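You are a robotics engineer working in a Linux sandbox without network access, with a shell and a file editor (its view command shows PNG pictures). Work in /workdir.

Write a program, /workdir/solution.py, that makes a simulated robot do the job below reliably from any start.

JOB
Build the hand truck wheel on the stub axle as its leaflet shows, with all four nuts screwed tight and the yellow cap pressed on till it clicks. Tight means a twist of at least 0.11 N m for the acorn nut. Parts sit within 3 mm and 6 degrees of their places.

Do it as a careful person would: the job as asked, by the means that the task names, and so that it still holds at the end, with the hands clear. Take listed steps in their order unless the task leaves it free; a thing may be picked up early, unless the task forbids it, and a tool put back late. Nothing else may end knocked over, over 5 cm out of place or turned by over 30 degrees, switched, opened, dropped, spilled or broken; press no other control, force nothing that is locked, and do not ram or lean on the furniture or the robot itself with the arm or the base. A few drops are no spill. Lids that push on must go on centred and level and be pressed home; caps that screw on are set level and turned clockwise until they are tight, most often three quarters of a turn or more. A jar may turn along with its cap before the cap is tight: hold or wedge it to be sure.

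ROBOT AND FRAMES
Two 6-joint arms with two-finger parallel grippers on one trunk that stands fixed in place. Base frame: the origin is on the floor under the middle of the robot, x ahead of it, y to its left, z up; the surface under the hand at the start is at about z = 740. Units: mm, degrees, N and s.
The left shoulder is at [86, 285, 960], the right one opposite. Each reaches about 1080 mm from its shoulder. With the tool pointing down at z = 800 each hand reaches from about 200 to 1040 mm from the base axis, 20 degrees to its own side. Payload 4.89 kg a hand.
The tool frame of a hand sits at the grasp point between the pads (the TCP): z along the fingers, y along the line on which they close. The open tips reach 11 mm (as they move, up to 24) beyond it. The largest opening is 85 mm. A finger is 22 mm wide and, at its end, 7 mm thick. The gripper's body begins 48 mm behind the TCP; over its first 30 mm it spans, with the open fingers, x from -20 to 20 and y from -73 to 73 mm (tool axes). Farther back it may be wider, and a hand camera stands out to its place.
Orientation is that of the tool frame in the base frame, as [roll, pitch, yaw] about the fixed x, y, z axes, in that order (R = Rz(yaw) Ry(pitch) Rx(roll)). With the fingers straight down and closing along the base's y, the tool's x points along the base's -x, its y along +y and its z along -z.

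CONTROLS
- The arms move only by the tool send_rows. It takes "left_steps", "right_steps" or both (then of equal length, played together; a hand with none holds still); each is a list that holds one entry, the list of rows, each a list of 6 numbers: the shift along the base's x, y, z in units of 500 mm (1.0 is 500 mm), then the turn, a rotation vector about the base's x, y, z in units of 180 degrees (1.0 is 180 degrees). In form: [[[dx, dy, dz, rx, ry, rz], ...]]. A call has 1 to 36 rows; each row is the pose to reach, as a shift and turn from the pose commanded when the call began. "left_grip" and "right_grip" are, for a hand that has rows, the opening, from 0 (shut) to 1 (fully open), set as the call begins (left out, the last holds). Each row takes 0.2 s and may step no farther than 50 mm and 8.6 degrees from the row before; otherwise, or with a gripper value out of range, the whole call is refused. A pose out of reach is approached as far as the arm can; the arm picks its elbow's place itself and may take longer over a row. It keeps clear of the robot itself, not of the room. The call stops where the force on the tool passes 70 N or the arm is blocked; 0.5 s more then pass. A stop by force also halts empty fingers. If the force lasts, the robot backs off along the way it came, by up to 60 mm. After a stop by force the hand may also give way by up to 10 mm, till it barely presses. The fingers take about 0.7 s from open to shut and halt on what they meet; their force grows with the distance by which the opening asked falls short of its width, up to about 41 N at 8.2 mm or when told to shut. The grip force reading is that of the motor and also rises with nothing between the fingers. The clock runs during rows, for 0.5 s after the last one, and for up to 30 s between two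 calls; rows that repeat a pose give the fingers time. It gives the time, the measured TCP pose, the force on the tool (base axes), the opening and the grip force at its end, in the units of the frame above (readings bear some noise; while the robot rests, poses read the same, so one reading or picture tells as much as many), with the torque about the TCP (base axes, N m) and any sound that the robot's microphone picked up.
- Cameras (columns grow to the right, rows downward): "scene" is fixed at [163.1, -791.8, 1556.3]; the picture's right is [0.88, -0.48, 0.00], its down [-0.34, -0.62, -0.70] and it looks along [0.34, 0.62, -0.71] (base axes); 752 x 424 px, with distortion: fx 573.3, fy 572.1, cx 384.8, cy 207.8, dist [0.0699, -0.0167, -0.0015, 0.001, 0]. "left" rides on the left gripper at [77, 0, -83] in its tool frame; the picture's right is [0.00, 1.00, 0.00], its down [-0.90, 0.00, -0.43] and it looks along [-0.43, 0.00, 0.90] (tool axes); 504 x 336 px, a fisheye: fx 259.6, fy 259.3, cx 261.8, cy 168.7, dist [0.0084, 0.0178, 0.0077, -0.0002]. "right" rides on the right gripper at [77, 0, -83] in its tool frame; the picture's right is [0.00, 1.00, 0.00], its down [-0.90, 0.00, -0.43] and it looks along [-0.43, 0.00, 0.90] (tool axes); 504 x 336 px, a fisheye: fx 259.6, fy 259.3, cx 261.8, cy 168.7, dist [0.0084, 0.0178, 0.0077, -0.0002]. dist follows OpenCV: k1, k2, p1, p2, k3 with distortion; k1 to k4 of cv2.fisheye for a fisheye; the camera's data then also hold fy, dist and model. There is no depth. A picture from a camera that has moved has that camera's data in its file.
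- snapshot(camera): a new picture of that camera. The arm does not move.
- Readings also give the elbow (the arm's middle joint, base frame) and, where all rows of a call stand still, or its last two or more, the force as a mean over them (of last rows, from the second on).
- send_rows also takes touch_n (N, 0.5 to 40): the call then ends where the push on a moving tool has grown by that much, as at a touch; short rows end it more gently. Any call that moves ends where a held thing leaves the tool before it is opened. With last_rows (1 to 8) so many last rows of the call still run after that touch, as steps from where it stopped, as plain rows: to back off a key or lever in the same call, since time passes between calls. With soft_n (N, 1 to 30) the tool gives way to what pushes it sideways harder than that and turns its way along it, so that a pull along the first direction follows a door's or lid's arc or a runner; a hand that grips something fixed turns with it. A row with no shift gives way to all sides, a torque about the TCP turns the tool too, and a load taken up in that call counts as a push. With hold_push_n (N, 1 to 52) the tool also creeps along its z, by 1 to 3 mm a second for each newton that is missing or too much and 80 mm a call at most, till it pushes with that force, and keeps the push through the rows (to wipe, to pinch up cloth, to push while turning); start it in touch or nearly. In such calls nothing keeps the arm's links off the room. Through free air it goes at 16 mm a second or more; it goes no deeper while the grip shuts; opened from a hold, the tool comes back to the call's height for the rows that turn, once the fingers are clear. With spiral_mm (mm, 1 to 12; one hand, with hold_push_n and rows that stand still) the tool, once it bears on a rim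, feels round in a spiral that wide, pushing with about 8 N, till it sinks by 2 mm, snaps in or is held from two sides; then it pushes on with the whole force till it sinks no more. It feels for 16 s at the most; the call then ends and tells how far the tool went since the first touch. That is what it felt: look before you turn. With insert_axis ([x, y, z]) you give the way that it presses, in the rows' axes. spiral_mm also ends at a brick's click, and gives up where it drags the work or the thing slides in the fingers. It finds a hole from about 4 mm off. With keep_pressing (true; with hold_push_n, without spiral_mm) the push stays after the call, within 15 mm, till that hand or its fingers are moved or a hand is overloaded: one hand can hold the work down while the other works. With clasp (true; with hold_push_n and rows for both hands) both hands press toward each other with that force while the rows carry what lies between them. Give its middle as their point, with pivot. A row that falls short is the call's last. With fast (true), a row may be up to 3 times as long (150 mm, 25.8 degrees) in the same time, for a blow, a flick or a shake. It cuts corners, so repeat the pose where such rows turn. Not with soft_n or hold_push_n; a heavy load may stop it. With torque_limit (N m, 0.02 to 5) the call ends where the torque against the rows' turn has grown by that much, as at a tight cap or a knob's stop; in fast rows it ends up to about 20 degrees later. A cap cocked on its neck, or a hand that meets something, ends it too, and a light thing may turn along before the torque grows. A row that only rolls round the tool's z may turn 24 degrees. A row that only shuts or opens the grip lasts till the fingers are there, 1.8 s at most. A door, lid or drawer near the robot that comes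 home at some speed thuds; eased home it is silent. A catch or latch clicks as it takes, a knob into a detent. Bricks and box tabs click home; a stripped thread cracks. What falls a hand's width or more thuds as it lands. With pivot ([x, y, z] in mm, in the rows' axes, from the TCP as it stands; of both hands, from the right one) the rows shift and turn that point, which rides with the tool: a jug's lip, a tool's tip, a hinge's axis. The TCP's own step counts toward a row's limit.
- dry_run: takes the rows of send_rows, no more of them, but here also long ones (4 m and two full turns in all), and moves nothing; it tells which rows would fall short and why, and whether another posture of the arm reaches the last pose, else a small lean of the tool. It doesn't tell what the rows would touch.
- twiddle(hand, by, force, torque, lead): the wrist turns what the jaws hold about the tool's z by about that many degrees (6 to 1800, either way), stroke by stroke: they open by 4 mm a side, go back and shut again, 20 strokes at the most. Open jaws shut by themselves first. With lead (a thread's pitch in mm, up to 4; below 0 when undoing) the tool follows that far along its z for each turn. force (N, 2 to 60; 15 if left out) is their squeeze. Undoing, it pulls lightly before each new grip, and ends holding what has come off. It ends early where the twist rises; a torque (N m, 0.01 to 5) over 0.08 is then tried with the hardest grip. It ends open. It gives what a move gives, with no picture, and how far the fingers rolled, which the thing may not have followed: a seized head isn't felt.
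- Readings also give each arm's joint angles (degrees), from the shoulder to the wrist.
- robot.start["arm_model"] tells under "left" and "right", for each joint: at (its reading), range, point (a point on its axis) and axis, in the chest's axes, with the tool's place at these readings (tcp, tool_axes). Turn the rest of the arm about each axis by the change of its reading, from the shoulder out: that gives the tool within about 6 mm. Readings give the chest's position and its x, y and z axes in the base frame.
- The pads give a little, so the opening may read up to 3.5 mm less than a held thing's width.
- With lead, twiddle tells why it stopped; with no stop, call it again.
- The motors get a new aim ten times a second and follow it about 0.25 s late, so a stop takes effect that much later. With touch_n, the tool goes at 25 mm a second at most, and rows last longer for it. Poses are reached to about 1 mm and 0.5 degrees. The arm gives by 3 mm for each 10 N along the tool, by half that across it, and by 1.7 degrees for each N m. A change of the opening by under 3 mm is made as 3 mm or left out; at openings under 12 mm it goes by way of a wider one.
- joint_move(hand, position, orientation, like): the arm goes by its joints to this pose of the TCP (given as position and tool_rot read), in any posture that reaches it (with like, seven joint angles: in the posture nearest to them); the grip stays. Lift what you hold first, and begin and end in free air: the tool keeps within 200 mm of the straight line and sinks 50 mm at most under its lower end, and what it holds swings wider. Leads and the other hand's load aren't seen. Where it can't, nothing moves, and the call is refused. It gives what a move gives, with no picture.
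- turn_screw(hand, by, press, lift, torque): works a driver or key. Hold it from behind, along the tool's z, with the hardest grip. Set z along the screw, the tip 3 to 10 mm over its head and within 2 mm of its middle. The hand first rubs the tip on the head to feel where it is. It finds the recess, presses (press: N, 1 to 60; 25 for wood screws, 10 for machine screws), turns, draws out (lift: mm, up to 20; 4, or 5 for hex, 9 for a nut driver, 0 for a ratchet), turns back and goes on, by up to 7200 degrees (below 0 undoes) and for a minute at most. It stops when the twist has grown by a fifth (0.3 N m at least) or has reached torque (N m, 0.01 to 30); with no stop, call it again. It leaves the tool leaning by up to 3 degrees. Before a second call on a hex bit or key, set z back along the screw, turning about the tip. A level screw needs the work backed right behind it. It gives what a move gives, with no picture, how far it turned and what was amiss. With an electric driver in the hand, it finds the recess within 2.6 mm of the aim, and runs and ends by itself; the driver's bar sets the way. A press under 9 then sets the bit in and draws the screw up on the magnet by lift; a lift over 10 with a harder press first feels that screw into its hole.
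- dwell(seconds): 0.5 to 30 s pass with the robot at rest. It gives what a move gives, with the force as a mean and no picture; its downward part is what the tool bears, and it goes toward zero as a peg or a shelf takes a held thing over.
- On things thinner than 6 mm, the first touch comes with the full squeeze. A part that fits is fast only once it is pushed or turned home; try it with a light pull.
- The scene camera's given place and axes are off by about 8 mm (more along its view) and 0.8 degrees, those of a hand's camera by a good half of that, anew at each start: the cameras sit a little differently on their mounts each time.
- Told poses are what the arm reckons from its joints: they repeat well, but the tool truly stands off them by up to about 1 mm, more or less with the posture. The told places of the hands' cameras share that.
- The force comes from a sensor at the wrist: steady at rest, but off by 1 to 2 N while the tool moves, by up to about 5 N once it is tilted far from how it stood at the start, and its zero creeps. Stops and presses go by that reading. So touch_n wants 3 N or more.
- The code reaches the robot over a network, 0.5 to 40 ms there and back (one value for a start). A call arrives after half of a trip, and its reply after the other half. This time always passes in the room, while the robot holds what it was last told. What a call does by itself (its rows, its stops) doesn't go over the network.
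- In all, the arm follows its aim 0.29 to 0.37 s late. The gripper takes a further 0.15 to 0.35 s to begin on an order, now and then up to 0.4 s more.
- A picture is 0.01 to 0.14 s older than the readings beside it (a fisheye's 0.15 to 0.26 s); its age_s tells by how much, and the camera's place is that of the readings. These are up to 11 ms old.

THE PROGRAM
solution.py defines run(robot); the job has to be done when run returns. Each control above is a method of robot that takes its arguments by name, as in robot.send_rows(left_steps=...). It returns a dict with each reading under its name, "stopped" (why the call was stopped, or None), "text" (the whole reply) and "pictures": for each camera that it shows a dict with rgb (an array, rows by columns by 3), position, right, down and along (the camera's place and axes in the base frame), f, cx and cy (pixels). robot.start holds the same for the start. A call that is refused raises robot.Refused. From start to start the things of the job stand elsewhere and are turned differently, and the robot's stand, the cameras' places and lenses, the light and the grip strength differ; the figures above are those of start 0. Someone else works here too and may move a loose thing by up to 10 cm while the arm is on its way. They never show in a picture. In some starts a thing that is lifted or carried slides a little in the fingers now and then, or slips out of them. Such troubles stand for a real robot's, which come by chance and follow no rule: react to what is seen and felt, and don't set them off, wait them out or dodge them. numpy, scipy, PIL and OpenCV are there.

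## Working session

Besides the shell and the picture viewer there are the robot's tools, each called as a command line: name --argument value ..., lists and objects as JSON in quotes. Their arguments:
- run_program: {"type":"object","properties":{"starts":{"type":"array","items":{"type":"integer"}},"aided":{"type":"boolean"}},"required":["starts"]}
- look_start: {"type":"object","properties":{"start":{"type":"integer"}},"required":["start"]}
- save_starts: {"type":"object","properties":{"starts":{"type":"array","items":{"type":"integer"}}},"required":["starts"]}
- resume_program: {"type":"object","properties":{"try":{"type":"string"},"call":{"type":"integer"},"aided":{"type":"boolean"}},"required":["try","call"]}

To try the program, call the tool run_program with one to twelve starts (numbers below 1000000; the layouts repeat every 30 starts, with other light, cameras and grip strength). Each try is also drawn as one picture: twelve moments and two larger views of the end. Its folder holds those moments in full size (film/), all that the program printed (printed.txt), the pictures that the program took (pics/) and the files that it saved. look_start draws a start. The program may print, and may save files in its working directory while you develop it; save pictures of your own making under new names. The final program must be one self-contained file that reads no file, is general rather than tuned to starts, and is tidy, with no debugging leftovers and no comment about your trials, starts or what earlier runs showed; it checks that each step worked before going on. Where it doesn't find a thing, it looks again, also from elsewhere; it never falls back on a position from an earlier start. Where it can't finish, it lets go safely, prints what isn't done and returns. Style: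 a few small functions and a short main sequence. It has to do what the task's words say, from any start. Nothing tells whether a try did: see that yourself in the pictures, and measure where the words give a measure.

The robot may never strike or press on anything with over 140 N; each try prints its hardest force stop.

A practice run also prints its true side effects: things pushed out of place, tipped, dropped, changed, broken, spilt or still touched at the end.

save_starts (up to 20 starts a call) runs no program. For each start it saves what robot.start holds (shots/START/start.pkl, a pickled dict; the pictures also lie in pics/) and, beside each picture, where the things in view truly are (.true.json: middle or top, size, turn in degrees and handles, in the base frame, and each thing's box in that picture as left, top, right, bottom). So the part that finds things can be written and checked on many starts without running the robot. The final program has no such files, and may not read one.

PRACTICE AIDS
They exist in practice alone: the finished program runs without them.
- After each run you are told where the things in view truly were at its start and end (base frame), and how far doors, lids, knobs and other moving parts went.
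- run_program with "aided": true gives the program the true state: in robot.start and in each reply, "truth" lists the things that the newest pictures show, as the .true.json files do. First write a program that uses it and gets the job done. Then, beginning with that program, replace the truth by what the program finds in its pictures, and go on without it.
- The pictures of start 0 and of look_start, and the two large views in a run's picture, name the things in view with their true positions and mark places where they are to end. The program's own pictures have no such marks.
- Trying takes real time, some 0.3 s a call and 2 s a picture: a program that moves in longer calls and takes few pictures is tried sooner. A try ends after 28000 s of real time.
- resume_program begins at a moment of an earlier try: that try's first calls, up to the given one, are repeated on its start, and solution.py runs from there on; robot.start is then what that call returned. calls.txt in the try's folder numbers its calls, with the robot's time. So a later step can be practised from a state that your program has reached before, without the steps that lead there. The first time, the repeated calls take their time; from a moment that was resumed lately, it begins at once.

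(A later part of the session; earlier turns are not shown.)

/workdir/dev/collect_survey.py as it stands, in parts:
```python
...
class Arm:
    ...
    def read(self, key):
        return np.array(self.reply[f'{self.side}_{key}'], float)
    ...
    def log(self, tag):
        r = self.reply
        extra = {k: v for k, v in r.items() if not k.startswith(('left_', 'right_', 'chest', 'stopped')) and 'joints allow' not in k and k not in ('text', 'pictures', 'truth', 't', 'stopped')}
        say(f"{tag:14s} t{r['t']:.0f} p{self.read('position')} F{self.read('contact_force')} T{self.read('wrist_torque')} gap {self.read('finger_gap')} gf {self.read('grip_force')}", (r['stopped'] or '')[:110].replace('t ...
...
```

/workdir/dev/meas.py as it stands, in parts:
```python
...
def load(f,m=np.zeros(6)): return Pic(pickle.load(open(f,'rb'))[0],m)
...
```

```bash
cd /workdir; cat dev/motion.py; cat dev/meas.py; cat dev/geo.py; cat dev/show.py
```

```text
import numpy as np, cv2, pickle, time
from scipy.spatial.transform import Rotation as Rot
np.set_printoptions(suppress=True, precision=2, linewidth=200)
TABLE = 740.0
UP = np.array([0., 0., 1.])

def say(*a):
    with open('log.txt', 'a') as f: print(*a, file=f)

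def unit(v):
    return v / np.linalg.norm(v, axis=-1, keepdims=True)

def turn(axis, degrees):
    return Rot.from_rotvec(np.asarray(axis, float) * degrees, degrees=True).as_matrix()

def down(yaw=0., lean=0.):
    return turn(UP, yaw) @ turn([0, 1, 0], 180 - lean)

def reach(gap):
    return np.interp(gap, [15, 25, 35, 50, 70, 85], [24.1, 23.9, 23.2, 20.8, 16.2, 10.8])

class Arm:
    def __init__(self, robot, side):
        self.robot, self.side = robot, side
        self.sign = 1 if side == 'right' else -1
        self.base = np.array([60., -420. * self.sign, 960.])
        self.reply = robot.start
        self.p, self.R = self.measured()
    def read(self, key):
        return np.array(self.reply[f'{self.side}_{key}'], float)
    def measured(self):
        return self.read('position'), Rot.from_euler('xyz', self.read('tool_rot'), degrees=True).as_matrix()
    def wrist(self, p, z):
        w = p - 242 * z - self.base
        a = np.arctan2(w[1], w[0]) - self.sign * np.arcsin(min(1, 134 / np.hypot(*w[:2])))
        m = np.array([-np.sin(a), np.cos(a), 0])
        return w + self.base, m, unit(np.cross(z, m))
    def roll(self, p, R):
        u = self.wrist(p, R[:, 2])[2]
        return np.degrees(np.arctan2(u @ R[:, 1], -u @ R[:, 0]))
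    def play(self, poses, grip=None, **options):
        while poses:
            part, poses = poses[:36], poses[36:]
            rows = [[*((p - self.p) / 500), *(Rot.from_matrix(R @ self.R.T).as_rotvec() / np.pi)] for p, R in part]
            call = {f'{self.side}_steps': [rows], **options}
            if grip is not None:
                call[f'{self.side}_grip'] = float(np.clip(grip / 85, 0, 1))
            self.reply = self.robot.send_rows(**call)
            if self.reply['stopped'] or 'out of reach' in self.reply['text'] or 'hold_push_n' in options or 'soft_n' in options:
                self.p, self.R = self.measured()
                return False
            self.p, self.R = part[-1]
        return True
    def line(self, p=None, R=None, step=45., hold=0, **options):
        p = self.p if p is None else np.array(p, float)
        w = Rot.from_matrix((self.R if R is None else R) @ self.R.T).as_rotvec(degrees=True)
        n = int(max(np.linalg.norm(p - self.p) / step, np.linalg.norm(w) / 8)) + 1
        poses = [(self.p + (p - self.p) * t, turn(w, t) @ self.R) for t in np.arange(1, n + 1) / n]
        return self.play(poses + poses[-1:] * hold, **options)
    def fly(self, p, R, **options):
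        p = np.array(p, float)
        r0, r1 = self.roll(self.p, self.R), self.roll(p, R)
        def pose(t):
            q, z = self.p + (p - self.p) * t, unit(self.R[:, 2] * (1 - t) + R[:, 2] * t)
            x = turn(z, r0 + (r1 - r0) * t) @ -self.wrist(q, z)[2]
            return q, np.column_stack([x, np.cross(z, x), z])
        n = int(np.linalg.norm(p - self.p) / 45) + 1
        while True:
            poses = [pose(t) for t in np.arange(n + 1) / n]
            if all(Rot.from_matrix(a[1].T @ b[1]).magnitude() < np.radians(8.3) for a, b in zip(poses, poses[1:])):
                return self.play(poses[1:], **options)
            n += 1
    def travel(self, p, R, height=900., **options):
        p = np.array(p, float)
        poses = []
        if self.p[2] < height - 1: self.line([*self.p[:2], height])
        self.fly([*p[:2], max(height, p[2])], R, **options)
        if p[2] < height: self.line(p)
    def log(self, tag):
        r = self.reply
        extra = {k: v for k, v in r.items() if not k.startswith(('left_', 'right_', 'chest', 'stopped')) and 'joints allow' not in k and k not in ('text', 'pictures', 'truth', 't', 'stopped')}
        say(f"{tag:14s} t{r['t']:.0f} p{self.read('position')} F{self.read('contact_force')} T{self.read('wrist_torque')} gap {self.read('finger_gap')} gf {self.read('grip_force')}", (r['stopped'] or '')[:110].replace('the force on the tool changed by as much as was asked; the commanded pose now','touch'), extra or '')
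    def snap(self, name=None, cam=None):
        r = self.robot.snapshot(camera=cam or self.side)
        p = r['pictures'][cam or self.side]
        if name: pickle.dump((p, {k: v for k, v in r.items() if k != 'pictures'}), open(name + '.pkl', 'wb'))
        self.truth = r.get('truth')
        return p
    def near(self, name, c):
        ts = [t for t in self.truth if name in t['name']]
        t = min(ts, key=lambda t: np.hypot(t['centre'][0] - c[0], t['centre'][1] - c[1])) if ts else None
        say('    TRUTH', t and (t['name'], t['centre'], t['yaw'], t['tilt'], t['foot_top_z']))
        return t
import numpy as np, cv2, pickle
from scipy.spatial.transform import Rotation as Rot
from scipy.optimize import least_squares
from scipy.ndimage import map_coordinates
class Pic:
    def __init__(s,p,mount=np.zeros(6)):
        s.p=p; s.rgb=p['rgb']; s.lab=cv2.cvtColor(cv2.GaussianBlur(s.rgb.astype(np.float32)/255,(0,0),0.5),cv2.COLOR_RGB2Lab)
        A=np.array([p['right'],p['down'],p['along']]).T
        s.A0=Rot.from_matrix(A).as_matrix(); s.o0=np.array(p['position']); s.set(mount)
    def set(s,m):
        s.o=s.o0+s.A0@m[:3]; s.A=s.A0@Rot.from_rotvec(m[3:6],degrees=True).as_matrix()
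    def px(s,P):
        d=(np.asarray(P,float)-s.o)@s.A; p=s.p
        r=np.hypot(d[...,0],d[...,1]); th=np.arctan2(r,d[...,2]); k=p['dist']; t2=th*th
        f=th*(1+t2*(k[0]+t2*(k[1]+t2*(k[2]+t2*k[3]))))/np.maximum(r,1e-9)
        return np.stack([p['cx']+p['f']*d[...,0]*f, p['cy']+p['fy']*d[...,1]*f],-1)
    def plane(s,o,u,v,w,h,res):
        a=(np.arange(int(w/res))*res-w/2); b=(np.arange(int(h/res))*res-h/2)
        P=np.asarray(o)+a[None,:,None]*np.asarray(u)+b[:,None,None]*np.asarray(v)
        q=s.px(P).astype(np.float32)
        return cv2.remap(s.rgb,q[...,0],q[...,1],cv2.INTER_CUBIC)
    def edges(s,P,T,rng):
        q=s.px(P); t=s.px(P+0.1*T)-q; t/=np.linalg.norm(t,axis=1,keepdims=True); n=t[:,::-1]*[1,-1]
        d=np.arange(-rng-0.75,rng+0.76,0.25)
        S=(q[:,None]+d[None,:,None]*n[:,None])
        v=np.stack([map_coordinates(s.lab[...,c],[S[...,1],S[...,0]],order=3 if rng<3 else 1,mode='nearest') for c in range(3)],-1)
        g=np.linalg.norm(v[:,4:]-v[:,:-4],axis=-1); d=d[2:-2]
        i=g[:,1:-1].argmax(1)+1; k=np.arange(len(i))
        a,b,c=g[k,i-1],g[k,i],g[k,i+1]
        off=d[i]+0.25*np.clip(0.5*(a-c)/np.minimum(a-2*b+c,-1e-6),-1,1)
        ok=(b>4)&(b>=a)&(b>=c)&(q[:,0]>3)&(q[:,0]<500)&(q[:,1]>3)&(q[:,1]<332)
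        return q+off[:,None]*n,n,ok*1.0
def load(f,m=np.zeros(6)): return Pic(pickle.load(open(f,'rb'))[0],m)
def circ(c,r,n=60):
    a=np.linspace(0,2*np.pi,n,endpoint=False); u=np.c_[np.cos(a),np.sin(a),0*a]
    return np.asarray(c)+r*u, np.c_[-u[:,1],u[:,0],0*a]
import sys; sys.path.insert(0,'dev')
from meas import *; from show import mont
np.set_printoptions(suppress=True,precision=2)
m=np.load('out/mount0.npy')
def ev(p,P,T):
    q=p.px(P); t=p.px(P+0.1*T)-q; t/=np.linalg.norm(t,axis=-1,keepdims=True); n=t[...,::-1]*[1,-1]
    f=lambda S: np.stack([map_coordinates(p.lab[...,c],[S[...,1],S[...,0]],order=1,mode='nearest') for c in range(3)],-1)
    return np.sqrt(np.linalg.norm(f(q+.5*n)-f(q-.5*n),axis=-1))
def rz(names,c,rmax,zr,run='runs/004_start0',mm=m,top=8,rmin=2):
    pics=[load(f'{run}/{n}.pkl',mm) for n in names]
    rs=np.arange(rmin,rmax,0.25); zs=np.arange(*zr,0.5)
    a=np.linspace(0,2*np.pi,72,endpoint=False); u=np.c_[np.cos(a),np.sin(a),0*a]; T=np.c_[-u[:,1],u[:,0],0*a]
    def M(c):
        P=np.array([c[0],c[1],740])+rs[None,:,None,None]*u+zs[:,None,None,None]*np.array([0,0,1])
        return np.prod([ev(p,P,T).mean(-1) for p in pics],0)**(1/len(pics))
    # centre by best peak
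    S=M(c); iz,ir=np.unravel_index(S.argmax(),S.shape)
    from scipy.optimize import minimize
    f=lambda x:-np.prod([ev(p,np.array([x[0],x[1],740+x[3]])+x[2]*u,T).mean() for p in pics])
    x0=np.array([c[0],c[1],rs[ir],zs[iz]])
    x=minimize(f,x0,method='Nelder-Mead',options=dict(initial_simplex=np.vstack([x0,x0+0.5*np.eye(4)]))).x
    S=M(x)
    from scipy.ndimage import maximum_filter
    pk=np.argwhere(S==maximum_filter(S,(7,5)))
    pk=sorted(pk,key=lambda i:-S[tuple(i)])[:top]
    print(names,x[:2],'; '.join(f'r{rs[j]} z{zs[i]} ({S[i,j]:.1f})' for i,j in pk))
    ims=[]
    for p in pics[:2]:
        q=p.px([x[0],x[1],740+np.mean(zr)]); h=int(np.linalg.norm(p.px([x[0],x[1]+rmax,740+np.mean(zr)])-q)*1.15); h=max(h,int(np.linalg.norm(p.px([x[0]+rmax,x[1],740+np.mean(zr)])-q)*1.15))
        k=400/(2*h); A=np.array([[k,0,200-k*q[0]],[0,k,200-k*q[1]]])
        im=cv2.warpAffine(p.rgb,A,(400,400),flags=cv2.INTER_CUBIC)
        for n,(i,j) in enumerate(pk):
            for w in p.px(np.array([x[0],x[1],740+zs[i]])+rs[j]*u[::2]): cv2.circle(im,tuple(int(v) for v in A@[*w,1]),1,[(0,255,0),(0,255,255),(255,0,255),(0,0,255),(255,255,0),(255,255,255),(0,0,0),(255,128,0),(0,128,0),(128,128,255)][n],-1)
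        ims.append(im[::-1,::-1])
    return ims
if __name__=='__main__':
  I=[]
  I+=rz(['hub_t','hub_s'],[365,-105],66,(-1,56),top=10)
  I+=rz(['plate_t','plate_s'],[433,-301],66,(-1,15))
  I+=rz(['cap_t','cap_s'],[595,-384],20,(-1,24),top=3)
  I+=rz(['sleeve_t','sleeve_s'],[604,-504],16,(-1,26),top=4)
  I+=rz(['bear_t','bear_s'],[875,-421],22,(-1,14),top=5)
  I+=rz(['wash_t','wash_s'],[730,-342],20,(10,20),top=3)
  I+=rz(['collar_t','collar_s'],[702,-16],17,(-1,19),top=4)
  I+=rz(['tire_t','tire_s'],[651,138],104,(-1,56),mm=np.zeros(6),top=5,rmin=40)
  rz([f'cal{k}' for k in range(10)],[565.5,-99.26],18,(5,105),run='runs/005_start0',top=8)
  mont(I,4,'out/a.png')
import sys,pickle,numpy as np,cv2
def mont(ims,cols,out,labels=None):
    ims=[np.ascontiguousarray(i) for i in ims]
    if labels:
        for i,l in zip(ims,labels): cv2.putText(i,str(l),(4,14),0,0.45,(0,255,0),1,cv2.LINE_AA)
    h=max(i.shape[0] for i in ims); w=max(i.shape[1] for i in ims)
    ims=[np.pad(i,((0,h-i.shape[0]),(0,w-i.shape[1]),(0,0))) for i in ims]
    while len(ims)%cols: ims.append(np.zeros_like(ims[0]))
    M=np.vstack([np.hstack(ims[i:i+cols]) for i in range(0,len(ims),cols)])
    cv2.imwrite(out,M[:,:,::-1])
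if __name__=='__main__':
    run=sys.argv[1]; names=sys.argv[4:]
    ims=[pickle.load(open(f'{run}/{n}.pkl','rb'))[0]['rgb'] for n in names]
    ims=[i[::-1,::-1] if i.shape[1]==504 else cv2.resize(i,(504,284),interpolation=cv2.INTER_AREA) for i in ims]
    mont(ims,int(sys.argv[3]),sys.argv[2],names)
```

```bash
cd /workdir; cat dev/collect_close.py; cat dev/cal1.py
```

```text
import numpy as np, cv2, pickle, time
from scipy.spatial.transform import Rotation as Rot
np.set_printoptions(suppress=True, precision=2, linewidth=200)
TABLE = 740.0
UP = np.array([0., 0., 1.])

def say(*a):
    with open('log.txt', 'a') as f: print(*a, file=f)

def unit(v):
    return v / np.linalg.norm(v, axis=-1, keepdims=True)

def turn(axis, degrees):
    return Rot.from_rotvec(np.asarray(axis, float) * degrees, degrees=True).as_matrix()

def down(yaw=0., lean=0.):
    return turn(UP, yaw) @ turn([0, 1, 0], 180 - lean)

def reach(gap):
    return np.interp(gap, [15, 25, 35, 50, 70, 85], [24.1, 23.9, 23.2, 20.8, 16.2, 10.8])

class Arm:
    def __init__(self, robot, side):
        self.robot, self.side = robot, side
        self.sign = 1 if side == 'right' else -1
        self.base = np.array([60., -420. * self.sign, 960.])
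        self.reply = robot.start
        self.p, self.R = self.measured()
    def read(self, key):
        return np.array(self.reply[f'{self.side}_{key}'], float)
    def measured(self):
        return self.read('position'), Rot.from_euler('xyz', self.read('tool_rot'), degrees=True).as_matrix()
    def wrist(self, p, z):
        w = p - 242 * z - self.base
        a = np.arctan2(w[1], w[0]) - self.sign * np.arcsin(min(1, 134 / np.hypot(*w[:2])))
        m = np.array([-np.sin(a), np.cos(a), 0])
        return w + self.base, m, unit(np.cross(z, m))
    def roll(self, p, R):
        u = self.wrist(p, R[:, 2])[2]
        return np.degrees(np.arctan2(u @ R[:, 1], -u @ R[:, 0]))
    def play(self, poses, grip=None, **options):
        while poses:
            part, poses = poses[:36], poses[36:]
            rows = [[*((p - self.p) / 500), *(Rot.from_matrix(R @ self.R.T).as_rotvec() / np.pi)] for p, R in part]
            call = {f'{self.side}_steps': [rows], **options}
            if grip is not None:
                call[f'{self.side}_grip'] = float(np.clip(grip / 85, 0, 1))
            self.reply = self.robot.send_rows(**call)
            if self.reply['stopped'] or 'out of reach' in self.reply['text'] or 'hold_push_n' in options or 'soft_n' in options:
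                self.p, self.R = self.measured()
                return False
            self.p, self.R = part[-1]
        return True
    def line(self, p=None, R=None, step=45., hold=0, **options):
        p = self.p if p is None else np.array(p, float)
        w = Rot.from_matrix((self.R if R is None else R) @ self.R.T).as_rotvec(degrees=True)
        n = int(max(np.linalg.norm(p - self.p) / step, np.linalg.norm(w) / 8)) + 1
        poses = [(self.p + (p - self.p) * t, turn(w, t) @ self.R) for t in np.arange(1, n + 1) / n]
        return self.play(poses + poses[-1:] * hold, **options)
    def fly(self, p, R, **options):
        p = np.array(p, float)
        r0, r1 = self.roll(self.p, self.R), self.roll(p, R)
        def pose(t):
            q, z = self.p + (p - self.p) * t, unit(self.R[:, 2] * (1 - t) + R[:, 2] * t)
            x = turn(z, r0 + (r1 - r0) * t) @ -self.wrist(q, z)[2]
            return q, np.column_stack([x, np.cross(z, x), z])
        n = int(np.linalg.norm(p - self.p) / 45) + 1
        while True:
            poses = [pose(t) for t in np.arange(n + 1) / n]
            if all(Rot.from_matrix(a[1].T @ b[1]).magnitude() < np.radians(8.3) for a, b in zip(poses, poses[1:])):
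                return self.play(poses[1:], **options)
            n += 1
    def travel(self, p, R, height=900., **options):
        p = np.array(p, float)
        poses = []
        if self.p[2] < height - 1: self.line([*self.p[:2], height])
        self.fly([*p[:2], max(height, p[2])], R, **options)
        if p[2] < height: self.line(p)
    def log(self, tag):
        r = self.reply
        extra = {k: v for k, v in r.items() if not k.startswith(('left_', 'right_', 'chest', 'stopped')) and 'joints allow' not in k and k not in ('text', 'pictures', 'truth', 't', 'stopped')}
        say(f"{tag:14s} t{r['t']:.0f} p{self.read('position')} F{self.read('contact_force')} T{self.read('wrist_torque')} gap {self.read('finger_gap')} gf {self.read('grip_force')}", (r['stopped'] or '')[:110].replace('the force on the tool changed by as much as was asked; the commanded pose now','touch'), extra or '')
    def snap(self, name=None, cam=None):
        r = self.robot.snapshot(camera=cam or self.side)
        p = r['pictures'][cam or self.side]
        if name: pickle.dump((p, {k: v for k, v in r.items() if k != 'pictures'}), open(name + '.pkl', 'wb'))
        self.truth = r.get('truth')
        return p
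    def near(self, name, c):
        ts = [t for t in self.truth if name in t['name']]
        t = min(ts, key=lambda t: np.hypot(t['centre'][0] - c[0], t['centre'][1] - c[1])) if ts else None
        say('    TRUTH', t and (t['name'], t['centre'], t['yaw'], t['tilt'], t['foot_top_z']))
        return t

def project(p, P):
    d=P-p['position']; x=d@p['right']; y=d@p['down']; z=d@p['along']
    r=np.hypot(x,y); th=np.arctan2(r,z); s=th/np.maximum(r,1e-9)
    return np.stack([p['cx']+p['f']*x*s, p['cy']+p['fy']*y*s],-1)
def plate(p):
    X,Y=np.meshgrid(np.arange(400,900.),np.arange(-450,150.)); q=project(p,np.stack([X,Y,0*X+748],-1)).astype(np.float32)
    im=cv2.remap(p['rgb'],q[...,0],q[...,1],cv2.INTER_LINEAR).astype(int)
    M=((im[...,2]>im[...,0]*1.3)&(im[...,2]>50)).astype(np.uint8)
    n,l,st,_=cv2.connectedComponentsWithStats(M); k=1+st[1:,4].argmax()
    (x,y),_,_=cv2.minAreaRect(np.argwhere(l==k)[:,::-1].astype(np.float32))
    return np.array([x+400,y-450,748])
def view(A, name, c, dist, yaw, lean, off=0):
    R = down(yaw, lean); d = R @ turn([0,1,0],off) @ [-0.43,0,0.9]
    A.fly(c-d*dist - R@[77,0,-83],R,hold=1) if 0 else A.fly(c-d*dist - R@[77,0,-83],R)
    A.log(name); A.snap(name)

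def get(arm,name,c):
    ts=[t for t in arm.truth if name in t['name']]
    return min(ts,key=lambda t:np.hypot(t['centre'][0]-c[0],t['centre'][1]-c[1]))
def rel(arm,name,tag):
    p,R=arm.measured(); ts=[t for t in arm.truth if name in t['name']]
    if not ts: say('   REL',tag,'unseen'); return
    t=get(arm,name,p); say('   REL',tag,R.T@(t['centre']-p),t['yaw'],t['tilt'],'gap',arm.read('finger_gap'))
def looks(arm,tag,c,yaw,z):
    other=min((yaw+90,yaw-90),key=lambda y:abs(arm.roll(np.r_[c[:2],z],down(y))))
    arm.travel([*c[:2],z],down(other),grip=85,height=890); arm.snap(tag+'_a')
    arm.fly([*c[:2],z],down(yaw)); arm.snap(tag+'_b')
def run(robot):
    A = Arm(robot,'right'); B = Arm(robot,'left')
    c=plate(robot.start['pictures']['right']); T={}
    def sv(arm,dx,dy,lean):
        arm.fly([c[0]+dx,c[1]+dy,1040],down(0,lean)); arm.snap(f'sv_{arm.side}_{dx}_{dy}')
        for t in arm.truth: T[t['name'],round(t['centre'][0]/20),round(t['centre'][1]/20)]=t
    for a in [(A,-72,-330,-12),(A,90,-330,10),(B,90,330,10),(B,-72,330,-12)]: sv(*a)
    for k,(yaw,lean,dist) in enumerate([(-100,0,270),(-50,20,280),(0,-5,250)]): view(B,f'lcal{k}',c,dist,yaw,lean)
    B.line(B.p+[0,100,130]); B.fly([450,520,1100],down())
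    for a in [(A,90,0,10),(A,-72,0,-12)]: sv(*a)
    for k,(yaw,lean,dist) in enumerate([(-100,0,250),(-40,20,260),(0,-20,230),(0,0,250),(80,0,250),(140,-15,240)]): view(A,f'rcal{k}',c,dist,yaw,lean)
    G={'collar':(26,5,16),'washer':(32,11,17),'bearing':(35,3,11),'hub':(40,36.5,53),'sleeve':(23,14,24),'plate':(48,4,12),'cap':(30,3,22),'tire':(47,33,52)}
    for k,t in enumerate(list(T.values())):
        n=t['name'].split()[-1]; p=np.array(t['centre'],float)
        if n not in G or np.hypot(*(p-A.base)[:2])>860: continue
        w,tip,h=G[n]; tag=f'{n}{k}'
        yaw={'washer':90,'hub':(t['yaw']+45)%90-45,'plate':(t['yaw']+45)%90-45}.get(n,0)
        looks(A,tag,p,yaw,TABLE+h+(110 if n=='tire' else 45))
        t=get(A,n,p); p=np.array(t['centre'],float)
        if t['tilt']>10: continue
        if n=='tire': p[1]-=76.5
        g=[*p[:2],TABLE+tip+reach(w)]
        A.line([*p[:2],g[2]+30],grip=w+18); A.line(g,step=8,touch_n=8); A.line(grip=0); A.log(tag+' shut')
        A.line(A.p+UP*25); A.snap(tag+'_h0'); rel(A,n,'h0')
        o=c[:2]-[0,76.5*(n=='tire')]
        A.travel([*o,900],down(0),height=900); A.log(tag+' over'); A.snap(tag+'_h1'); rel(A,n,'h1')
        A.travel(np.add(g,[0,0,12]),down(yaw),height=900); A.log(tag+' back'); A.line(g,step=5,touch_n=5); A.line(grip=w+14)
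    A.line(A.p+UP*150); A.fly([450,-450,1000],down())
    for k,t in enumerate(list(T.values())):
        p=np.array(t['centre'],float)
        if 'nut' not in t['name'] or np.hypot(*(p-B.base)[:2])>860: continue
        looks(B,f'nut{k}',p,0,TABLE+60)
    B.line(B.p+UP*150)
import sys; sys.path.insert(0,'dev')
from meas import *; from show import mont
pics=[load(f'runs/005_start0/cal{k}.pkl') for k in range(11)]
def model(x):
    c=np.array([x[6],x[7],x[9]]); R=Rot.from_euler('z',x[8],degrees=True); w,h=x[10],x[11]
    t=np.linspace(-.95,.95,30); o=np.ones(30)
    P=np.r_[np.c_[w*t,h*o,0*t],np.c_[w*t,-h*o,0*t],np.c_[w*o,h*t,0*t],np.c_[-w*o,h*t,0*t]]
    T=np.repeat([[1,0,0],[1,0,0],[0,1,0],[0,1,0]],30,0).astype(float)
    N=np.repeat([[0,1,0],[0,-1,0],[1,0,0],[-1,0,0]],30,0).astype(float)
    return R.apply(P)+c,R.apply(T),R.apply(N)
def sil(x,p):
    P,T,N=model(x)
    front=((p.o0-P)*N).sum(1)>0
    P=P.copy(); P[front,2]=740
    return P,T
x=np.array([0,0,0,0,0,0,555,-100,0,748,55,75.])
for rng in (16,10,6,3,2,1.5):
    for p in pics: p.set(x[:6])
    for p in pics:
        p.lab0=getattr(p,'lab0',p.lab.copy()); p.lab=p.lab0*[0.0 if rng>3 else 1,1,1]
    E=[p.edges(*sil(x,p),rng) for p in pics]
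    def res(x):
        out=[]
        for p,(q,n,w) in zip(pics,E):
            p.set(x[:6]); out.append(((p.px(sil(x,p)[0])-q)*n).sum(1)*w)
        return np.concatenate(out)
    r=least_squares(res,x,loss='cauchy',f_scale=max(0.3,rng/6)); x=r.x
    print(x.round(2),np.median(abs(r.fun)))
print([round(float(np.median(abs(f))),2) for f in r.fun.reshape(11,-1)])
np.save('out/mount0.npy',x[:6])
for p in pics: p.set(x[:6])
ims=[p.plane([x[6],x[7],748],[0,-1,0],[-1,0,0],200,160,0.5) for p in pics]
mont(ims,4,'out/a.png')
```

```bash
cd /workdir; for s in 1 3 4; do echo == $s; grep -E "REL|shut|back" runs/013_start$s/log.txt | cut -c1-170; done
```

```text
== 1
collar0 shut   t48 p[478.8 -90.2 769.2] F[0.1 0.5 0.3] T[-0.06  0.02  0.02] gap 25.2 gf 27.1  
   REL h0 [-0.34  0.24 21.  ] -166.0 0 gap 25.2
   REL h1 [ 0.36  0.24 20.8 ] -166.0 0 gap 25.2
collar0 back   t54 p[478.7 -90.5 780.8] F[-0.3  0.4  0.2] T[-0.04 -0.04  0.02] gap 25.2 gf 25.8  
washer1 shut   t69 p[ 775.1 -224.9  774.4] F[ 0.3 -0.1  0.3] T[0.   0.04 0.03] gap 32.0 gf 26.7  
   REL h0 [-0.1  -0.57 18.7 ] -89.0 0 gap 32.0
   REL h1 [ 0.17  0.34 18.1 ] -170.0 0 gap 31.2
washer1 back   t78 p[ 775.4 -224.6  786.5] F[0.6 0.6 0. ] T[-0.07  0.09  0.02] gap 29.6 gf 27.6  
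bearing2 shut  t93 p[735.1 -90.9 766.6] F[0.3 0.3 0.4] T[-0.03  0.04  0.02] gap 34.5 gf 26.8  
   REL h0 [-0.84  0.9  46.2 ] 107.0 0 gap 30.4
   REL h1 [-125.19  -44.63  155.44] 107.0 0 gap 0.0
bearing2 back  t98 p[735.5 -91.3 778.7] F[0.1 0.4 0.4] T[-0.04  0.02  0.03] gap 0.0 gf 22.3  
hub3 shut      t115 p[ 407.4 -272.6  799.1] F[-0.4 -0.3  1.6] T[0.2  0.15 0.08] gap 40.8 gf 26.9  
   REL h0 [-0.5   0.76 58.6 ] -84.0 0 gap 38.7
   REL h1 [ 202.16 -226.03  133.58] -84.0 0 gap 0.0
hub3 back      t122 p[ 407.7 -272.8  811.3] F[-0.1  0.4  0.5] T[-0.04 -0.01  0.02] gap 0.0 gf 17.7  
sleeve4 shut   t141 p[536.  -76.8 778.4] F[0.  0.2 0.9] T[-0.07 -0.03  0.03] gap 22.4 gf 26.7  
   REL h0 [-0.15 -0.01 26.2 ] 79.0 0 gap 22.4
   REL h1 [ 0.25  0.45 26.  ] 79.0 0 gap 22.4
sleeve4 back   t147 p[535.6 -77.3 789.7] F[0.2 0.3 0. ] T[-0.04  0.02  0.03] gap 22.4 gf 27.2  
bearing5 shut  t163 p[ 710.3 -402.8  766.9] F[-0.1  0.6  0.3] T[-0.06 -0.01  0.03] gap 34.1 gf 26.9  
   REL h0 [-0.48 -0.46 45.1 ] 102.0 0 gap 31.2
   REL h1 [-126.21  -44.34  155.08] 107.0 0 gap 0.0
bearing5 back  t171 p[ 709.7 -402.6  777.8] F[0.2 0.3 0.2] T[-0.04  0.03  0.03] gap 0.0 gf 19.9  
tire6 shut     t187 p[472.4 139.4 794.8] F[-0.5 -1.5  1.5] T[0.33 0.12 0.1 ] gap 45.6 gf 27.1  
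   REL h0 [-1.06 75.4  28.31] 127.0 1 gap 45.6
   REL h1 [-0.41 75.7  29.1 ] 127.0 0 gap 45.6
tire6 back     t194 p[472.5 139.2 806.4] F[-0.1  0.7 -3.7] T[-0.4  -0.02  0.03] gap 45.6 gf 26.3  
plate7 shut    t211 p[ 628.8 -521.5  765. ] F[ 0.  -0.1  0.6] T[0.01 0.   0.03] gap 48.4 gf 26.3  
   REL h0 [-0.14  0.66 18.5 ] -161.0 0 gap 48.4
   REL h1 [ 0.3  -0.03 19.  ] -180.0 0 gap 48.4
plate7 back    t220 p[ 628.6 -521.2  777.5] F[-0.1  0.4 -0.6] T[-0.04 -0.01  0.02] gap 48.4 gf 26.5  
washer8 shut   t237 p[ 779.9 -292.   775. ] F[0.2 0.4 0.7] T[-0.06  0.02  0.03] gap 32.0 gf 26.8  
   REL h0 [ 0.17 -0.37 19.4 ] -90.0 1 gap 32.0
   REL h1 [-0.   0.2 19.1] -180.0 1 gap 32.0
washer8 back   t247 p[ 779.6 -292.1  786.6] F[-0.2  0.2  0.5] T[-0.01 -0.03  0.02] gap 32.0 gf 26.5  
cap13 shut     t261 p[ 722.6 -201.3  766. ] F[-0.2  0.4  0.3] T[-0.06 -0.03  0.02] gap 27.6 gf 27.0  
   REL h0 [-0.7  0.1 14.8] -157.0 0 gap 27.6
   REL h1 [-0.33  0.27 14.4 ] -157.0 1 gap 27.6
cap13 back     t268 p[ 723.2 -201.2  778.4] F[-0.1  0.5  0.3] T[-0.08 -0.03  0.03] gap 27.6 gf 26.6  
== 3
collar0 shut   t54 p[ 358.  -426.5  768.4] F[ 0.6 -0.1 -0.1] T[0.02 0.09 0.01] gap 25.3 gf 25.3  
   REL h0 [-0.37 -0.26 20.2 ] 57.0 0 gap 25.3
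   REL h1 [-0.44  0.3  20.2 ] 57.0 0 gap 25.3
collar0 back   t62 p[ 357.6 -427.1  781.4] F[-0.1 -0.3 -0.3] T[0.04 0.   0.03] gap 25.3 gf 26.0  
washer1 shut   t79 p[ 730.3 -328.1  774.8] F[-0.1 -0.1  0. ] T[0.02 0.01 0.02] gap 32.0 gf 25.5  
   REL h0 [-0.03 -0.13 19.2 ] -90.0 0 gap 32.0
   REL h1 [-0.47 -0.03 19.1 ] -180.0 0 gap 32.0
washer1 back   t88 p[ 730.1 -327.8  785.8] F[-0.3 -0.4 -0.1] T[ 0.04 -0.04  0.02] gap 32.0 gf 25.9  
bearing2 shut  t106 p[ 498.1 -454.1  766. ] F[ 0.1 -0.3  0.4] T[0.05 0.05 0.03] gap 34.6 gf 25.5  
   REL h0 [-0.37  0.17 19.8 ] 63.0 0 gap 34.6
   REL h1 [ 0.14 -0.36 20.4 ] 63.0 0 gap 34.6
bearing2 back  t114 p[ 498.2 -454.6  777.9] F[ 0.1  0.  -0.2] T[0.   0.02 0.02] gap 34.6 gf 26.5  
hub3 shut      t131 p[679.6 -99.1 799.1] F[-1.7 -0.6  1.9] T[ 0.06 -0.05  0.02] gap 40.6 gf 26.1  
   REL h0 [ 0.13  0.33 33.  ] -25.0 0 gap 40.6
   REL h1 [ 0.3  0.2 32.4] 0.0 0 gap 40.6
hub3 back      t137 p[680.3 -98.9 810.8] F[-0.3  0.1 -2.3] T[-0.01 -0.02  0.01] gap 40.6 gf 25.2  
sleeve4 shut   t151 p[ 603.2 -326.2  777.7] F[-0.1 -0.3  0.6] T[ 0.07 -0.01  0.03] gap 22.4 gf 25.7  
   REL h0 [ 0.51  0.36 25.8 ] -102.0 0 gap 22.4
   REL h1 [ -72.49 -191.89  149.21] -139.0 90 gap 0.0
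sleeve4 back   t158 p[ 602.7 -326.2  790.1] F[ 0.2 -0.4  0.4] T[0.05 0.02 0.02] gap 0.0 gf 14.0  
bearing5 shut  t173 p[ 703.1 -226.2  766.4] F[ 0.  -0.3  0.2] T[0.01 0.   0.02] gap 33.3 gf 25.7  
   REL h0 [-0.44  0.07 20.8 ] 75.0 0 gap 33.3
   REL h1 [ 0.3  -0.04 20.8 ] 75.0 0 gap 33.3
bearing5 back  t180 p[ 703.2 -226.   778.1] F[-0.4 -0.1 -0.1] T[ 0.   -0.05  0.02] gap 33.3 gf 26.1  
tire6 shut     t194 p[501.8  57.7 795.1] F[-0.4 -2.   1.9] T[0.3  0.22 0.16] gap 46.7 gf 26.2  
   REL h0 [-0.12 75.1  28.58] 71.0 1 gap 46.7
   REL h1 [-0.33 75.15 28.83] 71.0 0 gap 46.7
tire6 back     t204 p[502.2  57.1 806.2] F[-0.9 -0.7 -3.9] T[-0.22 -0.12  0.04] gap 46.7 gf 25.7  
plate7 shut    t222 p[ 561.  -548.6  764.9] F[-0.3 -0.2  0.7] T[ 0.03 -0.04  0.03] gap 48.3 gf 25.4  
   REL h0 [-0.15 -0.25 18.6 ] 94.0 0 gap 48.3
   REL h1 [ 0.43  0.2  18.7 ] 91.0 0 gap 48.3
plate7 back    t232 p[ 561.1 -549.   777.2] F[-0.2  0.  -0.9] T[ 0.   -0.02  0.01] gap 48.3 gf 25.3  
washer8 shut   t246 p[ 729.6 -392.1  774.4] F[-0.5 -0.9  0.3] T[ 0.12 -0.05  0.03] gap 32.0 gf 25.6  
   REL h0 [-0.   0.5 18.9] -90.0 1 gap 32.0
   REL h1 [ 0.07 -0.13 18.9 ] 180.0 1 gap 32.0
washer8 back   t256 p[ 729.6 -391.4  786.5] F[ 0.  -0.9  0.5] T[0.11 0.   0.02] gap 31.7 gf 25.5  
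cap13 shut     t271 p[ 449.3 -179.6  766.6] F[-0.2 -0.3  0.3] T[ 0.03 -0.03  0.03] gap 27.5 gf 25.8  
   REL h0 [-0.77 -0.23 15.2 ] 23.0 0 gap 27.5
   REL h1 [-0.87  0.37 15.9 ] 23.0 0 gap 27.5
cap13 back     t277 p[ 449.6 -180.   778.2] F[-0.8 -0.2  0.2] T[ 0.02 -0.11  0.03] gap 27.5 gf 26.0  
== 4
collar0 shut   t49 p[ 724.2 -155.2  768.5] F[-0.5  0.8  1.3] T[-0.09 -0.07  0.03] gap 25.7 gf 26.6  
   REL h0 [-1.13  0.34 20.6 ] -173.0 0 gap 25.7
   REL h1 [-1.3  -0.26 20.9 ] -173.0 0 gap 25.7
collar0 back   t55 p[ 724.8 -155.4  781.1] F[-0.3  0.7  0.7] T[-0.06 -0.04  0.01] gap 24.8 gf 26.5  
washer1 shut   t69 p[ 779.3 -378.5  774.6] F[-1.2  0.3  0.7] T[-0.03 -0.18  0.01] gap 32.0 gf 26.5  
   REL h0 [-0.6  0.3 18.6] -90.0 1 gap 32.0
   REL h1 [-1.03 -0.27 18.6 ] 180.0 1 gap 32.0
washer1 back   t79 p[ 779.1 -378.4  786.7] F[-0.1  0.9  0.8] T[-0.13  0.   -0.01] gap 32.0 gf 27.4  
bearing2 shut  t96 p[ 729.3 -294.   766.2] F[-0.5  1.3  1.2] T[-0.17 -0.11  0.  ] gap 34.3 gf 26.3  
   REL h0 [-0.84 -0.17 20.8 ] 157.0 0 gap 34.3
   REL h1 [-1.1   0.43 20.4 ] 157.0 0 gap 34.3
bearing2 back  t102 p[ 729.9 -292.9  778.4] F[-0.4  0.6  0.7] T[-0.08 -0.07  0.01] gap 0.0 gf 21.9  
hub3 shut      t119 p[ 508.4 -296.6  799.3] F[-0.2  0.8  2.7] T[-0.24 -0.03  0.05] gap 40.8 gf 27.2  
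   REL h0 [ 0.26 -0.39 33.3 ] -78.0 0 gap 40.8
   REL h1 [ 0.6   0.38 33.3 ] -90.0 0 gap 40.8
hub3 back      t126 p[ 508.5 -295.8  810.9] F[-0.4  1.1 -2.7] T[-0.15 -0.07  0.01] gap 40.8 gf 26.7  
sleeve4 shut   t141 p[ 750.  -208.5  778.1] F[-1.2  1.7  1.2] T[-0.19 -0.21  0.03] gap 22.8 gf 27.0  
   REL h0 [ 0.8  -0.34 25.8 ] 82.0 0 gap 22.8
   REL h1 [ 1.3   0.46 25.8 ] 82.0 0 gap 22.8
sleeve4 back   t148 p[ 750.  -208.6  790.4] F[-0.9  1.4  0. ] T[-0.17 -0.13  0.01] gap 21.6 gf 26.7  
bearing5 shut  t163 p[ 682.3 -413.1  766.2] F[-1.6  1.5  0.1] T[-0.19 -0.25  0.04] gap 34.3 gf 26.9  
   REL h0 [ 1.8  0.2 21. ] 143.0 0 gap 34.3
   REL h1 [ 1.9  -0.47 20.9 ] 143.0 0 gap 34.3
bearing5 back  t171 p[ 681.6 -414.3  778.5] F[-1.1  1.2  0. ] T[-0.15 -0.17  0.01] gap 34.3 gf 26.7  
tire6 shut     t185 p[454.6 -96.  795.2] F[-0.6  3.8  2.7] T[-0.23 -0.13  0.02] gap 46.4 gf 27.0  
   REL h0 [ 0.19 75.26 29.64] 174.0 1 gap 46.4
   REL h1 [ 0.34 75.1  29.16] 174.0 0 gap 46.4
tire6 back     t193 p[454.5 -95.8 806.2] F[-0.4  0.8 -4. ] T[-0.4  -0.04  0.01] gap 45.2 gf 23.1  
plate7 shut    t209 p[ 517.2 -517.9  765.5] F[-1.   1.4  1.2] T[-0.05 -0.09  0.05] gap 48.5 gf 26.4  
   REL h0 [-0.54 -0.25 19.1 ] -5.0 0 gap 48.5
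   REL h1 [-0.67 -0.06 19.5 ] 0.0 0 gap 48.5
plate7 back    t219 p[ 517.  -517.6  777.2] F[-0.8  1.5 -1.2] T[-0.2  -0.12 -0.01] gap 48.5 gf 26.6  
washer8 shut   t235 p[ 779.6 -442.   774.6] F[-0.3  1.2 -0.1] T[-0.15 -0.04  0.  ] gap 32.0 gf 27.0  
   REL h0 [-0.1  -0.17 18.7 ] -90.0 1 gap 32.0
   REL h1 [-0.87 -0.16 18.7 ] -180.0 1 gap 32.0
washer8 back   t244 p[ 779.9 -442.3  787.5] F[-0.7  1.   0.1] T[-0.12 -0.12  0.  ] gap 32.0 gf 27.2  
cap13 shut     t262 p[ 642.9 -327.3  767.3] F[0.  1.7 0.6] T[-0.23 -0.01  0.01] gap 29.9 gf 26.4  
   REL h0 [ 0.4  -0.55 16.1 ] -140.0 0 gap 29.9
   REL h1 [ 0.43 -0.12 16.5 ] -140.0 0 gap 29.9
cap13 back     t268 p[ 642.8 -326.4  778.3] F[-0.8  1.8 -0.7] T[-0.22 -0.14  0.01] gap 29.9 gf 26.6  
```

```bash
cd /workdir; ls -la --time-style=full-iso runs/013_start1 | head -20; ls -la --time-style=full-iso runs/013_start*/log.txt; cat runs/013_start1/printed.txt | head
```

```text
total 33040
drwxr-xr-x  4 agent agent    4096 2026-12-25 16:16:03.888636275 +0000 .
drwxr-xr-x 27 agent agent    4096 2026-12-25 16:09:24.188617167 +0000 ..
-rw-r--r--  1 agent agent  510609 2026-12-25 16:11:23.436639827 +0000 bearing2_a.pkl
-rw-r--r--  1 agent agent  510609 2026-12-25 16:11:27.157041301 +0000 bearing2_b.pkl
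-rw-r--r--  1 agent agent  510609 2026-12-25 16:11:34.367664696 +0000 bearing2_h0.pkl
-rw-r--r--  1 agent agent  510609 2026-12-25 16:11:37.460956965 +0000 bearing2_h1.pkl
-rw-r--r--  1 agent agent  510609 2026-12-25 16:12:47.471806159 +0000 bearing5_a.pkl
-rw-r--r--  1 agent agent  510609 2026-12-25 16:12:50.706353159 +0000 bearing5_b.pkl
-rw-r--r--  1 agent agent  510609 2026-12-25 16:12:57.466534582 +0000 bearing5_h0.pkl
-rw-r--r--  1 agent agent  510609 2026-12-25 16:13:00.937430744 +0000 bearing5_h1.pkl
-rw-r--r--  1 agent agent    4948 1970-01-01 00:00:00.000000000 +0000 calls.txt
-rw-r--r--  1 agent agent  510609 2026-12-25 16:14:42.997305455 +0000 cap13_a.pkl
-rw-r--r--  1 agent agent  510609 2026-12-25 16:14:46.499321454 +0000 cap13_b.pkl
-rw-r--r--  1 agent agent  510609 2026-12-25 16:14:52.101654502 +0000 cap13_h0.pkl
-rw-r--r--  1 agent agent  510609 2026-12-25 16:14:57.501513948 +0000 cap13_h1.pkl
-rw-r--r--  1 agent agent  510482 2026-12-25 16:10:20.929067804 +0000 collar0_a.pkl
-rw-r--r--  1 agent agent  510482 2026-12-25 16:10:25.416859041 +0000 collar0_b.pkl
-rw-r--r--  1 agent agent  510482 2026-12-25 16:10:32.792571642 +0000 collar0_h0.pkl
-rw-r--r--  1 agent agent  510609 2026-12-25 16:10:37.663493430 +0000 collar0_h1.pkl
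-rw-r--r-- 1 agent agent 4755 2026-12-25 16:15:02.089271484 +0000 runs/013_start1/log.txt
-rw-r--r-- 1 agent agent 4371 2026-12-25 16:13:28.816628861 +0000 runs/013_start10/log.txt
-rw-r--r-- 1 agent agent 5175 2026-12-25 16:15:05.081402133 +0000 runs/013_start11/log.txt
-rw-r--r-- 1 agent agent 4947 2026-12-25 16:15:15.282831084 +0000 runs/013_start12/log.txt
-rw-r--r-- 1 agent agent 5018 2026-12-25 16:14:05.209674097 +0000 runs/013_start13/log.txt
-rw-r--r-- 1 agent agent 4436 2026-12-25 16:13:35.083387676 +0000 runs/013_start24/log.txt
-rw-r--r-- 1 agent agent 4827 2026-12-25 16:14:33.454686896 +0000 runs/013_start3/log.txt
-rw-r--r-- 1 agent agent 4865 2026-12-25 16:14:34.174162888 +0000 runs/013_start4/log.txt
-rw-r--r-- 1 agent agent 4763 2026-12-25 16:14:16.755915992 +0000 runs/013_start5/log.txt
-rw-r--r-- 1 agent agent 4834 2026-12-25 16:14:10.325527270 +0000 runs/013_start6/log.txt
-rw-r--r-- 1 agent agent 4463 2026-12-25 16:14:46.783651247 +0000 runs/013_start7/log.txt
-rw-r--r-- 1 agent agent 3649 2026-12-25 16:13:09.384627932 +0000 runs/013_start9/log.txt
```

```bash
cd /workdir; cat > dev/slips.py <<'E'
import re,glob,numpy as np
for f in sorted(glob.glob('runs/013_start*/log.txt'),key=lambda s:int(re.findall(r'start(\d+)',s)[0])):
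    L=open(f).read().split('\n'); out=[]
    for i,l in enumerate(L):
        if ' shut ' in l:
            n=l.split()[0]; g0=float(re.findall(r'gap ([\d.]+)',l)[0])
            blk=L[i+1:i+5]
            rel=[re.findall(r'\[(.*)\] (\S+) (\S+) gap (\S+)',b) for b in blk if 'REL' in b]
            gs=[float(re.findall(r'gap ([\d.]+)',b)[0]) for b in blk if 'gap' in b]
            try:
                a,b=[np.array(r[0][0].split(),float) for r in rel]
                d=b-a; s=f'd={d.round(0)} tilt {rel[0][0][2]},{rel[1][0][2]}'
                odd=np.abs(d).max()>1.2 or int(rel[1][0][2])>1 or int(rel[0][0][2])>1
            except Exception as e: s=str([b for b in blk if 'REL' in b]); odd=True; a=''
            if odd or max(abs(g-g0) for g in gs)>0.5: out.append(f'   {n} gaps {g0} {gs} a={a} {s}')
    print(f, sum(' shut ' in l for l in L)); print('\n'.join(out))
E
python3 dev/slips.py
```

```text
runs/013_start1/log.txt 10
   washer1 gaps 32.0 [32.0, 31.2, 31.2, 29.6] a=[-0.1  -0.57 18.7 ] d=[ 0.  1. -1.] tilt 0,0
   bearing2 gaps 34.5 [30.4, 0.0, 0.0, 0.0] a=[-0.84  0.9  46.2 ] d=[-124.  -46.  109.] tilt 0,0
   hub3 gaps 40.8 [38.7, 0.0, 0.0, 0.0] a=[-0.5   0.76 58.6 ] d=[ 203. -227.   75.] tilt 0,0
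   bearing5 gaps 34.1 [31.2, 0.0, 0.0, 0.0] a=[-0.48 -0.46 45.1 ] d=[-126.  -44.  110.] tilt 0,0
runs/013_start3/log.txt 10
   sleeve4 gaps 22.4 [22.4, 0.0, 0.0, 0.0] a=[ 0.51  0.36 25.8 ] d=[ -73. -192.  123.] tilt 0,90
runs/013_start4/log.txt 10
   collar0 gaps 25.7 [25.7, 25.7, 25.7, 24.8] a=[-1.13  0.34 20.6 ] d=[-0. -1.  0.] tilt 0,0
   bearing2 gaps 34.3 [34.3, 34.3, 34.3, 0.0] a=[-0.84 -0.17 20.8 ] d=[-0.  1. -0.] tilt 0,0
   sleeve4 gaps 22.8 [22.8, 22.8, 22.8, 21.6] a=[ 0.8  -0.34 25.8 ] d=[0. 1. 0.] tilt 0,0
   tire6 gaps 46.4 [46.4, 46.4, 46.4, 45.2] a=[ 0.19 75.26 29.64] d=[ 0. -0. -0.] tilt 1,0
runs/013_start5/log.txt 10

runs/013_start6/log.txt 10
   washer1 gaps 32.0 [32.0, 32.0, 32.0, 32.0] a=[ 0.13  0.43 19.3 ] d=[ 1. -0. -0.] tilt 0,0
runs/013_start7/log.txt 9

runs/013_start9/log.txt 7
   washer1 gaps 32.0 [32.0, 31.2, 31.2, 31.2] a=[-0.43 -0.13 19.  ] d=[-1. -0.  0.] tilt 1,1
   washer8 gaps 32.0 [32.0, 32.0, 32.0, 31.2] a=[-0.37 -0.06 18.5 ] d=[-1. -1.  1.] tilt 1,1
runs/013_start10/log.txt 9
   washer1 gaps 31.7 [31.7, 31.7, 31.7, 31.7] a=[ 0.53 -0.2  18.9 ] d=[ 1.  1. -0.] tilt 2,2
runs/013_start11/log.txt 10
   hub3 gaps 40.8 [40.8, 29.9, 29.9, 0.0] a=[-0.27  0.15 32.8 ] d=[232. -58.  84.] tilt 0,156
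   sleeve4 gaps 22.4 [22.4, 0.0, 0.0, 0.0] a=[ 1.04 -0.44 25.2 ] d=[-62. -72. 125.] tilt 0,90
   bearing5 gaps 34.3 [34.3, 33.7, 33.7, 33.7] a=[-0.17  0.4  20.7 ] d=[-0. -0. -1.] tilt 0,0
   cap13 gaps 29.6 [29.6, 29.6, 29.6, 0.0] a=[-0.45 -0.15 15.6 ] d=[ 0. -0.  0.] tilt 0,0
runs/013_start12/log.txt 10
   washer1 gaps 31.7 [31.7, 31.7, 31.7, 31.7] a=[-0.07 -0.3  18.7 ] d=[1. 1. 0.] tilt 0,0
   sleeve4 gaps 0.0 [0.0, 0.0, 0.0, 0.0] a=[ 0.1   0.23 72.7 ] d=[ 247. -146.   74.] tilt 0,0
runs/013_start13/log.txt 10
   washer1 gaps 32.0 [32.0, 32.0, 32.0, 32.0] a=[ 0.56 -0.7  18.3 ] d=[-1.  1.  1.] tilt 1,0
   bearing2 gaps 0.0 [0.0, 0.0, 0.0, 0.0] a=[19.23  1.27 75.67] d=[ 244. -198.   81.] tilt 0,0
runs/013_start24/log.txt 9
```

```bash
cd /workdir; cat runs/013_start1/calls.txt | sed -n 40,75p; python3 - <<'E'
import pickle
p,r=pickle.load(open('runs/013_start1/bearing2_h0.pkl','rb'))
print(r['text'])
print([k for k in r], [k for k in p])
for t in r['truth']: print(t)
E
```

```text
40 45.7 s send_rows
41 47.6 s send_rows
42 48.4 s send_rows
43 48.4 s snapshot
44 49.7 s send_rows
45 51.1 s send_rows
46 51.1 s snapshot
47 52.6 s send_rows
48 53.9 s send_rows
49 55.5 s send_rows
50 56.8 s send_rows
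51 58.0 s send_rows
52 60.3 s send_rows
53 61.3 s send_rows
54 61.4 s snapshot
55 64.2 s send_rows
56 64.2 s snapshot
57 65.7 s send_rows
58 67.6 s send_rows
59 69.0 s send_rows
60 69.8 s send_rows
61 69.9 s snapshot
62 71.1 s send_rows
63 74.2 s send_rows
64 74.2 s snapshot
65 77.3 s send_rows
66 78.5 s send_rows
67 79.8 s send_rows
68 80.8 s send_rows
69 82.1 s send_rows
70 83.5 s send_rows
71 84.8 s send_rows
72 84.8 s snapshot
73 87.6 s send_rows
74 87.7 s snapshot
75 89.1 s send_rows
taken
['stopped', 'text', 'taken', 'truth'] ['position', 'right', 'down', 'along', 'f', 'cx', 'cy', 'fy', 'dist', 'model', 'age_s', 'rgb']
{'name': 'axle collar', 'centre': [479.0, -90.0, 748.0], 'size': [26.0, 26.0, 16.0], 'yaw': -166.0, 'tilt': 0, 'foot_top_z': [740.0, 756.0]}
{'name': 'axle washer', 'centre': [775.0, -224.0, 755.0], 'size': [32.0, 32.0, 3.0], 'yaw': -68.0, 'tilt': 0, 'foot_top_z': [754.0, 757.0]}
{'name': 'ball bearing', 'centre': [736.0, -90.0, 745.0], 'size': [35.0, 35.0, 11.0], 'yaw': 107.0, 'tilt': 0, 'foot_top_z': [740.0, 751.0]}
{'name': 'wheel hub', 'centre': [408.0, -273.0, 766.0], 'size': [124.0, 124.0, 53.0], 'yaw': -84.0, 'tilt': 0, 'foot_top_z': [740.0, 793.0]}
{'name': 'spacer sleeve', 'centre': [536.0, -77.0, 752.0], 'size': [23.0, 23.0, 24.0], 'yaw': 79.0, 'tilt': 0, 'foot_top_z': [740.0, 764.0]}
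{'name': 'ball bearing', 'centre': [710.0, -403.0, 745.0], 'size': [35.0, 35.0, 11.0], 'yaw': 110.0, 'tilt': 0, 'foot_top_z': [740.0, 751.0]}
{'name': 'foam tire', 'centre': [473.0, 216.0, 766.0], 'size': [200.0, 200.0, 52.0], 'yaw': 127.0, 'tilt': 0, 'foot_top_z': [740.0, 792.0]}
{'name': 'rim plate', 'centre': [629.0, -521.0, 746.0], 'size': [124.0, 124.0, 12.0], 'yaw': -161.0, 'tilt': 0, 'foot_top_z': [740.0, 752.0]}
{'name': 'axle washer', 'centre': [780.0, -292.0, 755.0], 'size': [32.0, 32.0, 3.0], 'yaw': -90.0, 'tilt': 0, 'foot_top_z': [754.0, 757.0]}
{'name': 'acorn nut', 'centre': [676.0, 230.0, 747.0], 'size': [17.0, 15.0, 23.0], 'yaw': 22.0, 'tilt': 90, 'foot_top_z': [740.0, 755.0]}
{'name': 'acorn nut', 'centre': [755.0, 62.0, 747.0], 'size': [17.0, 15.0, 23.0], 'yaw': 119.0, 'tilt': 90, 'foot_top_z': [740.0, 755.0]}
{'name': 'acorn nut', 'centre': [704.0, 287.0, 747.0], 'size': [17.0, 15.0, 23.0], 'yaw': 159.0, 'tilt': 90, 'foot_top_z': [740.0, 755.0]}
{'name': 'acorn nut', 'centre': [704.0, 25.0, 747.0], 'size': [17.0, 15.0, 23.0], 'yaw': 121.0, 'tilt': 90, 'foot_top_z': [740.0, 755.0]}
{'name': 'axle cap', 'centre': [723.0, -201.0, 751.0], 'size': [30.0, 30.0, 22.0], 'yaw': -157.0, 'tilt': 0, 'foot_top_z': [740.0, 762.0]}
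{'name': 'wheel leaflet', 'centre': [936.0, -44.0, 873.0], 'size': [420.0, 193.0, 265.0], 'yaw': -92.0, 'tilt': 0, 'foot_top_z': [740.0, 1005.0]}
```

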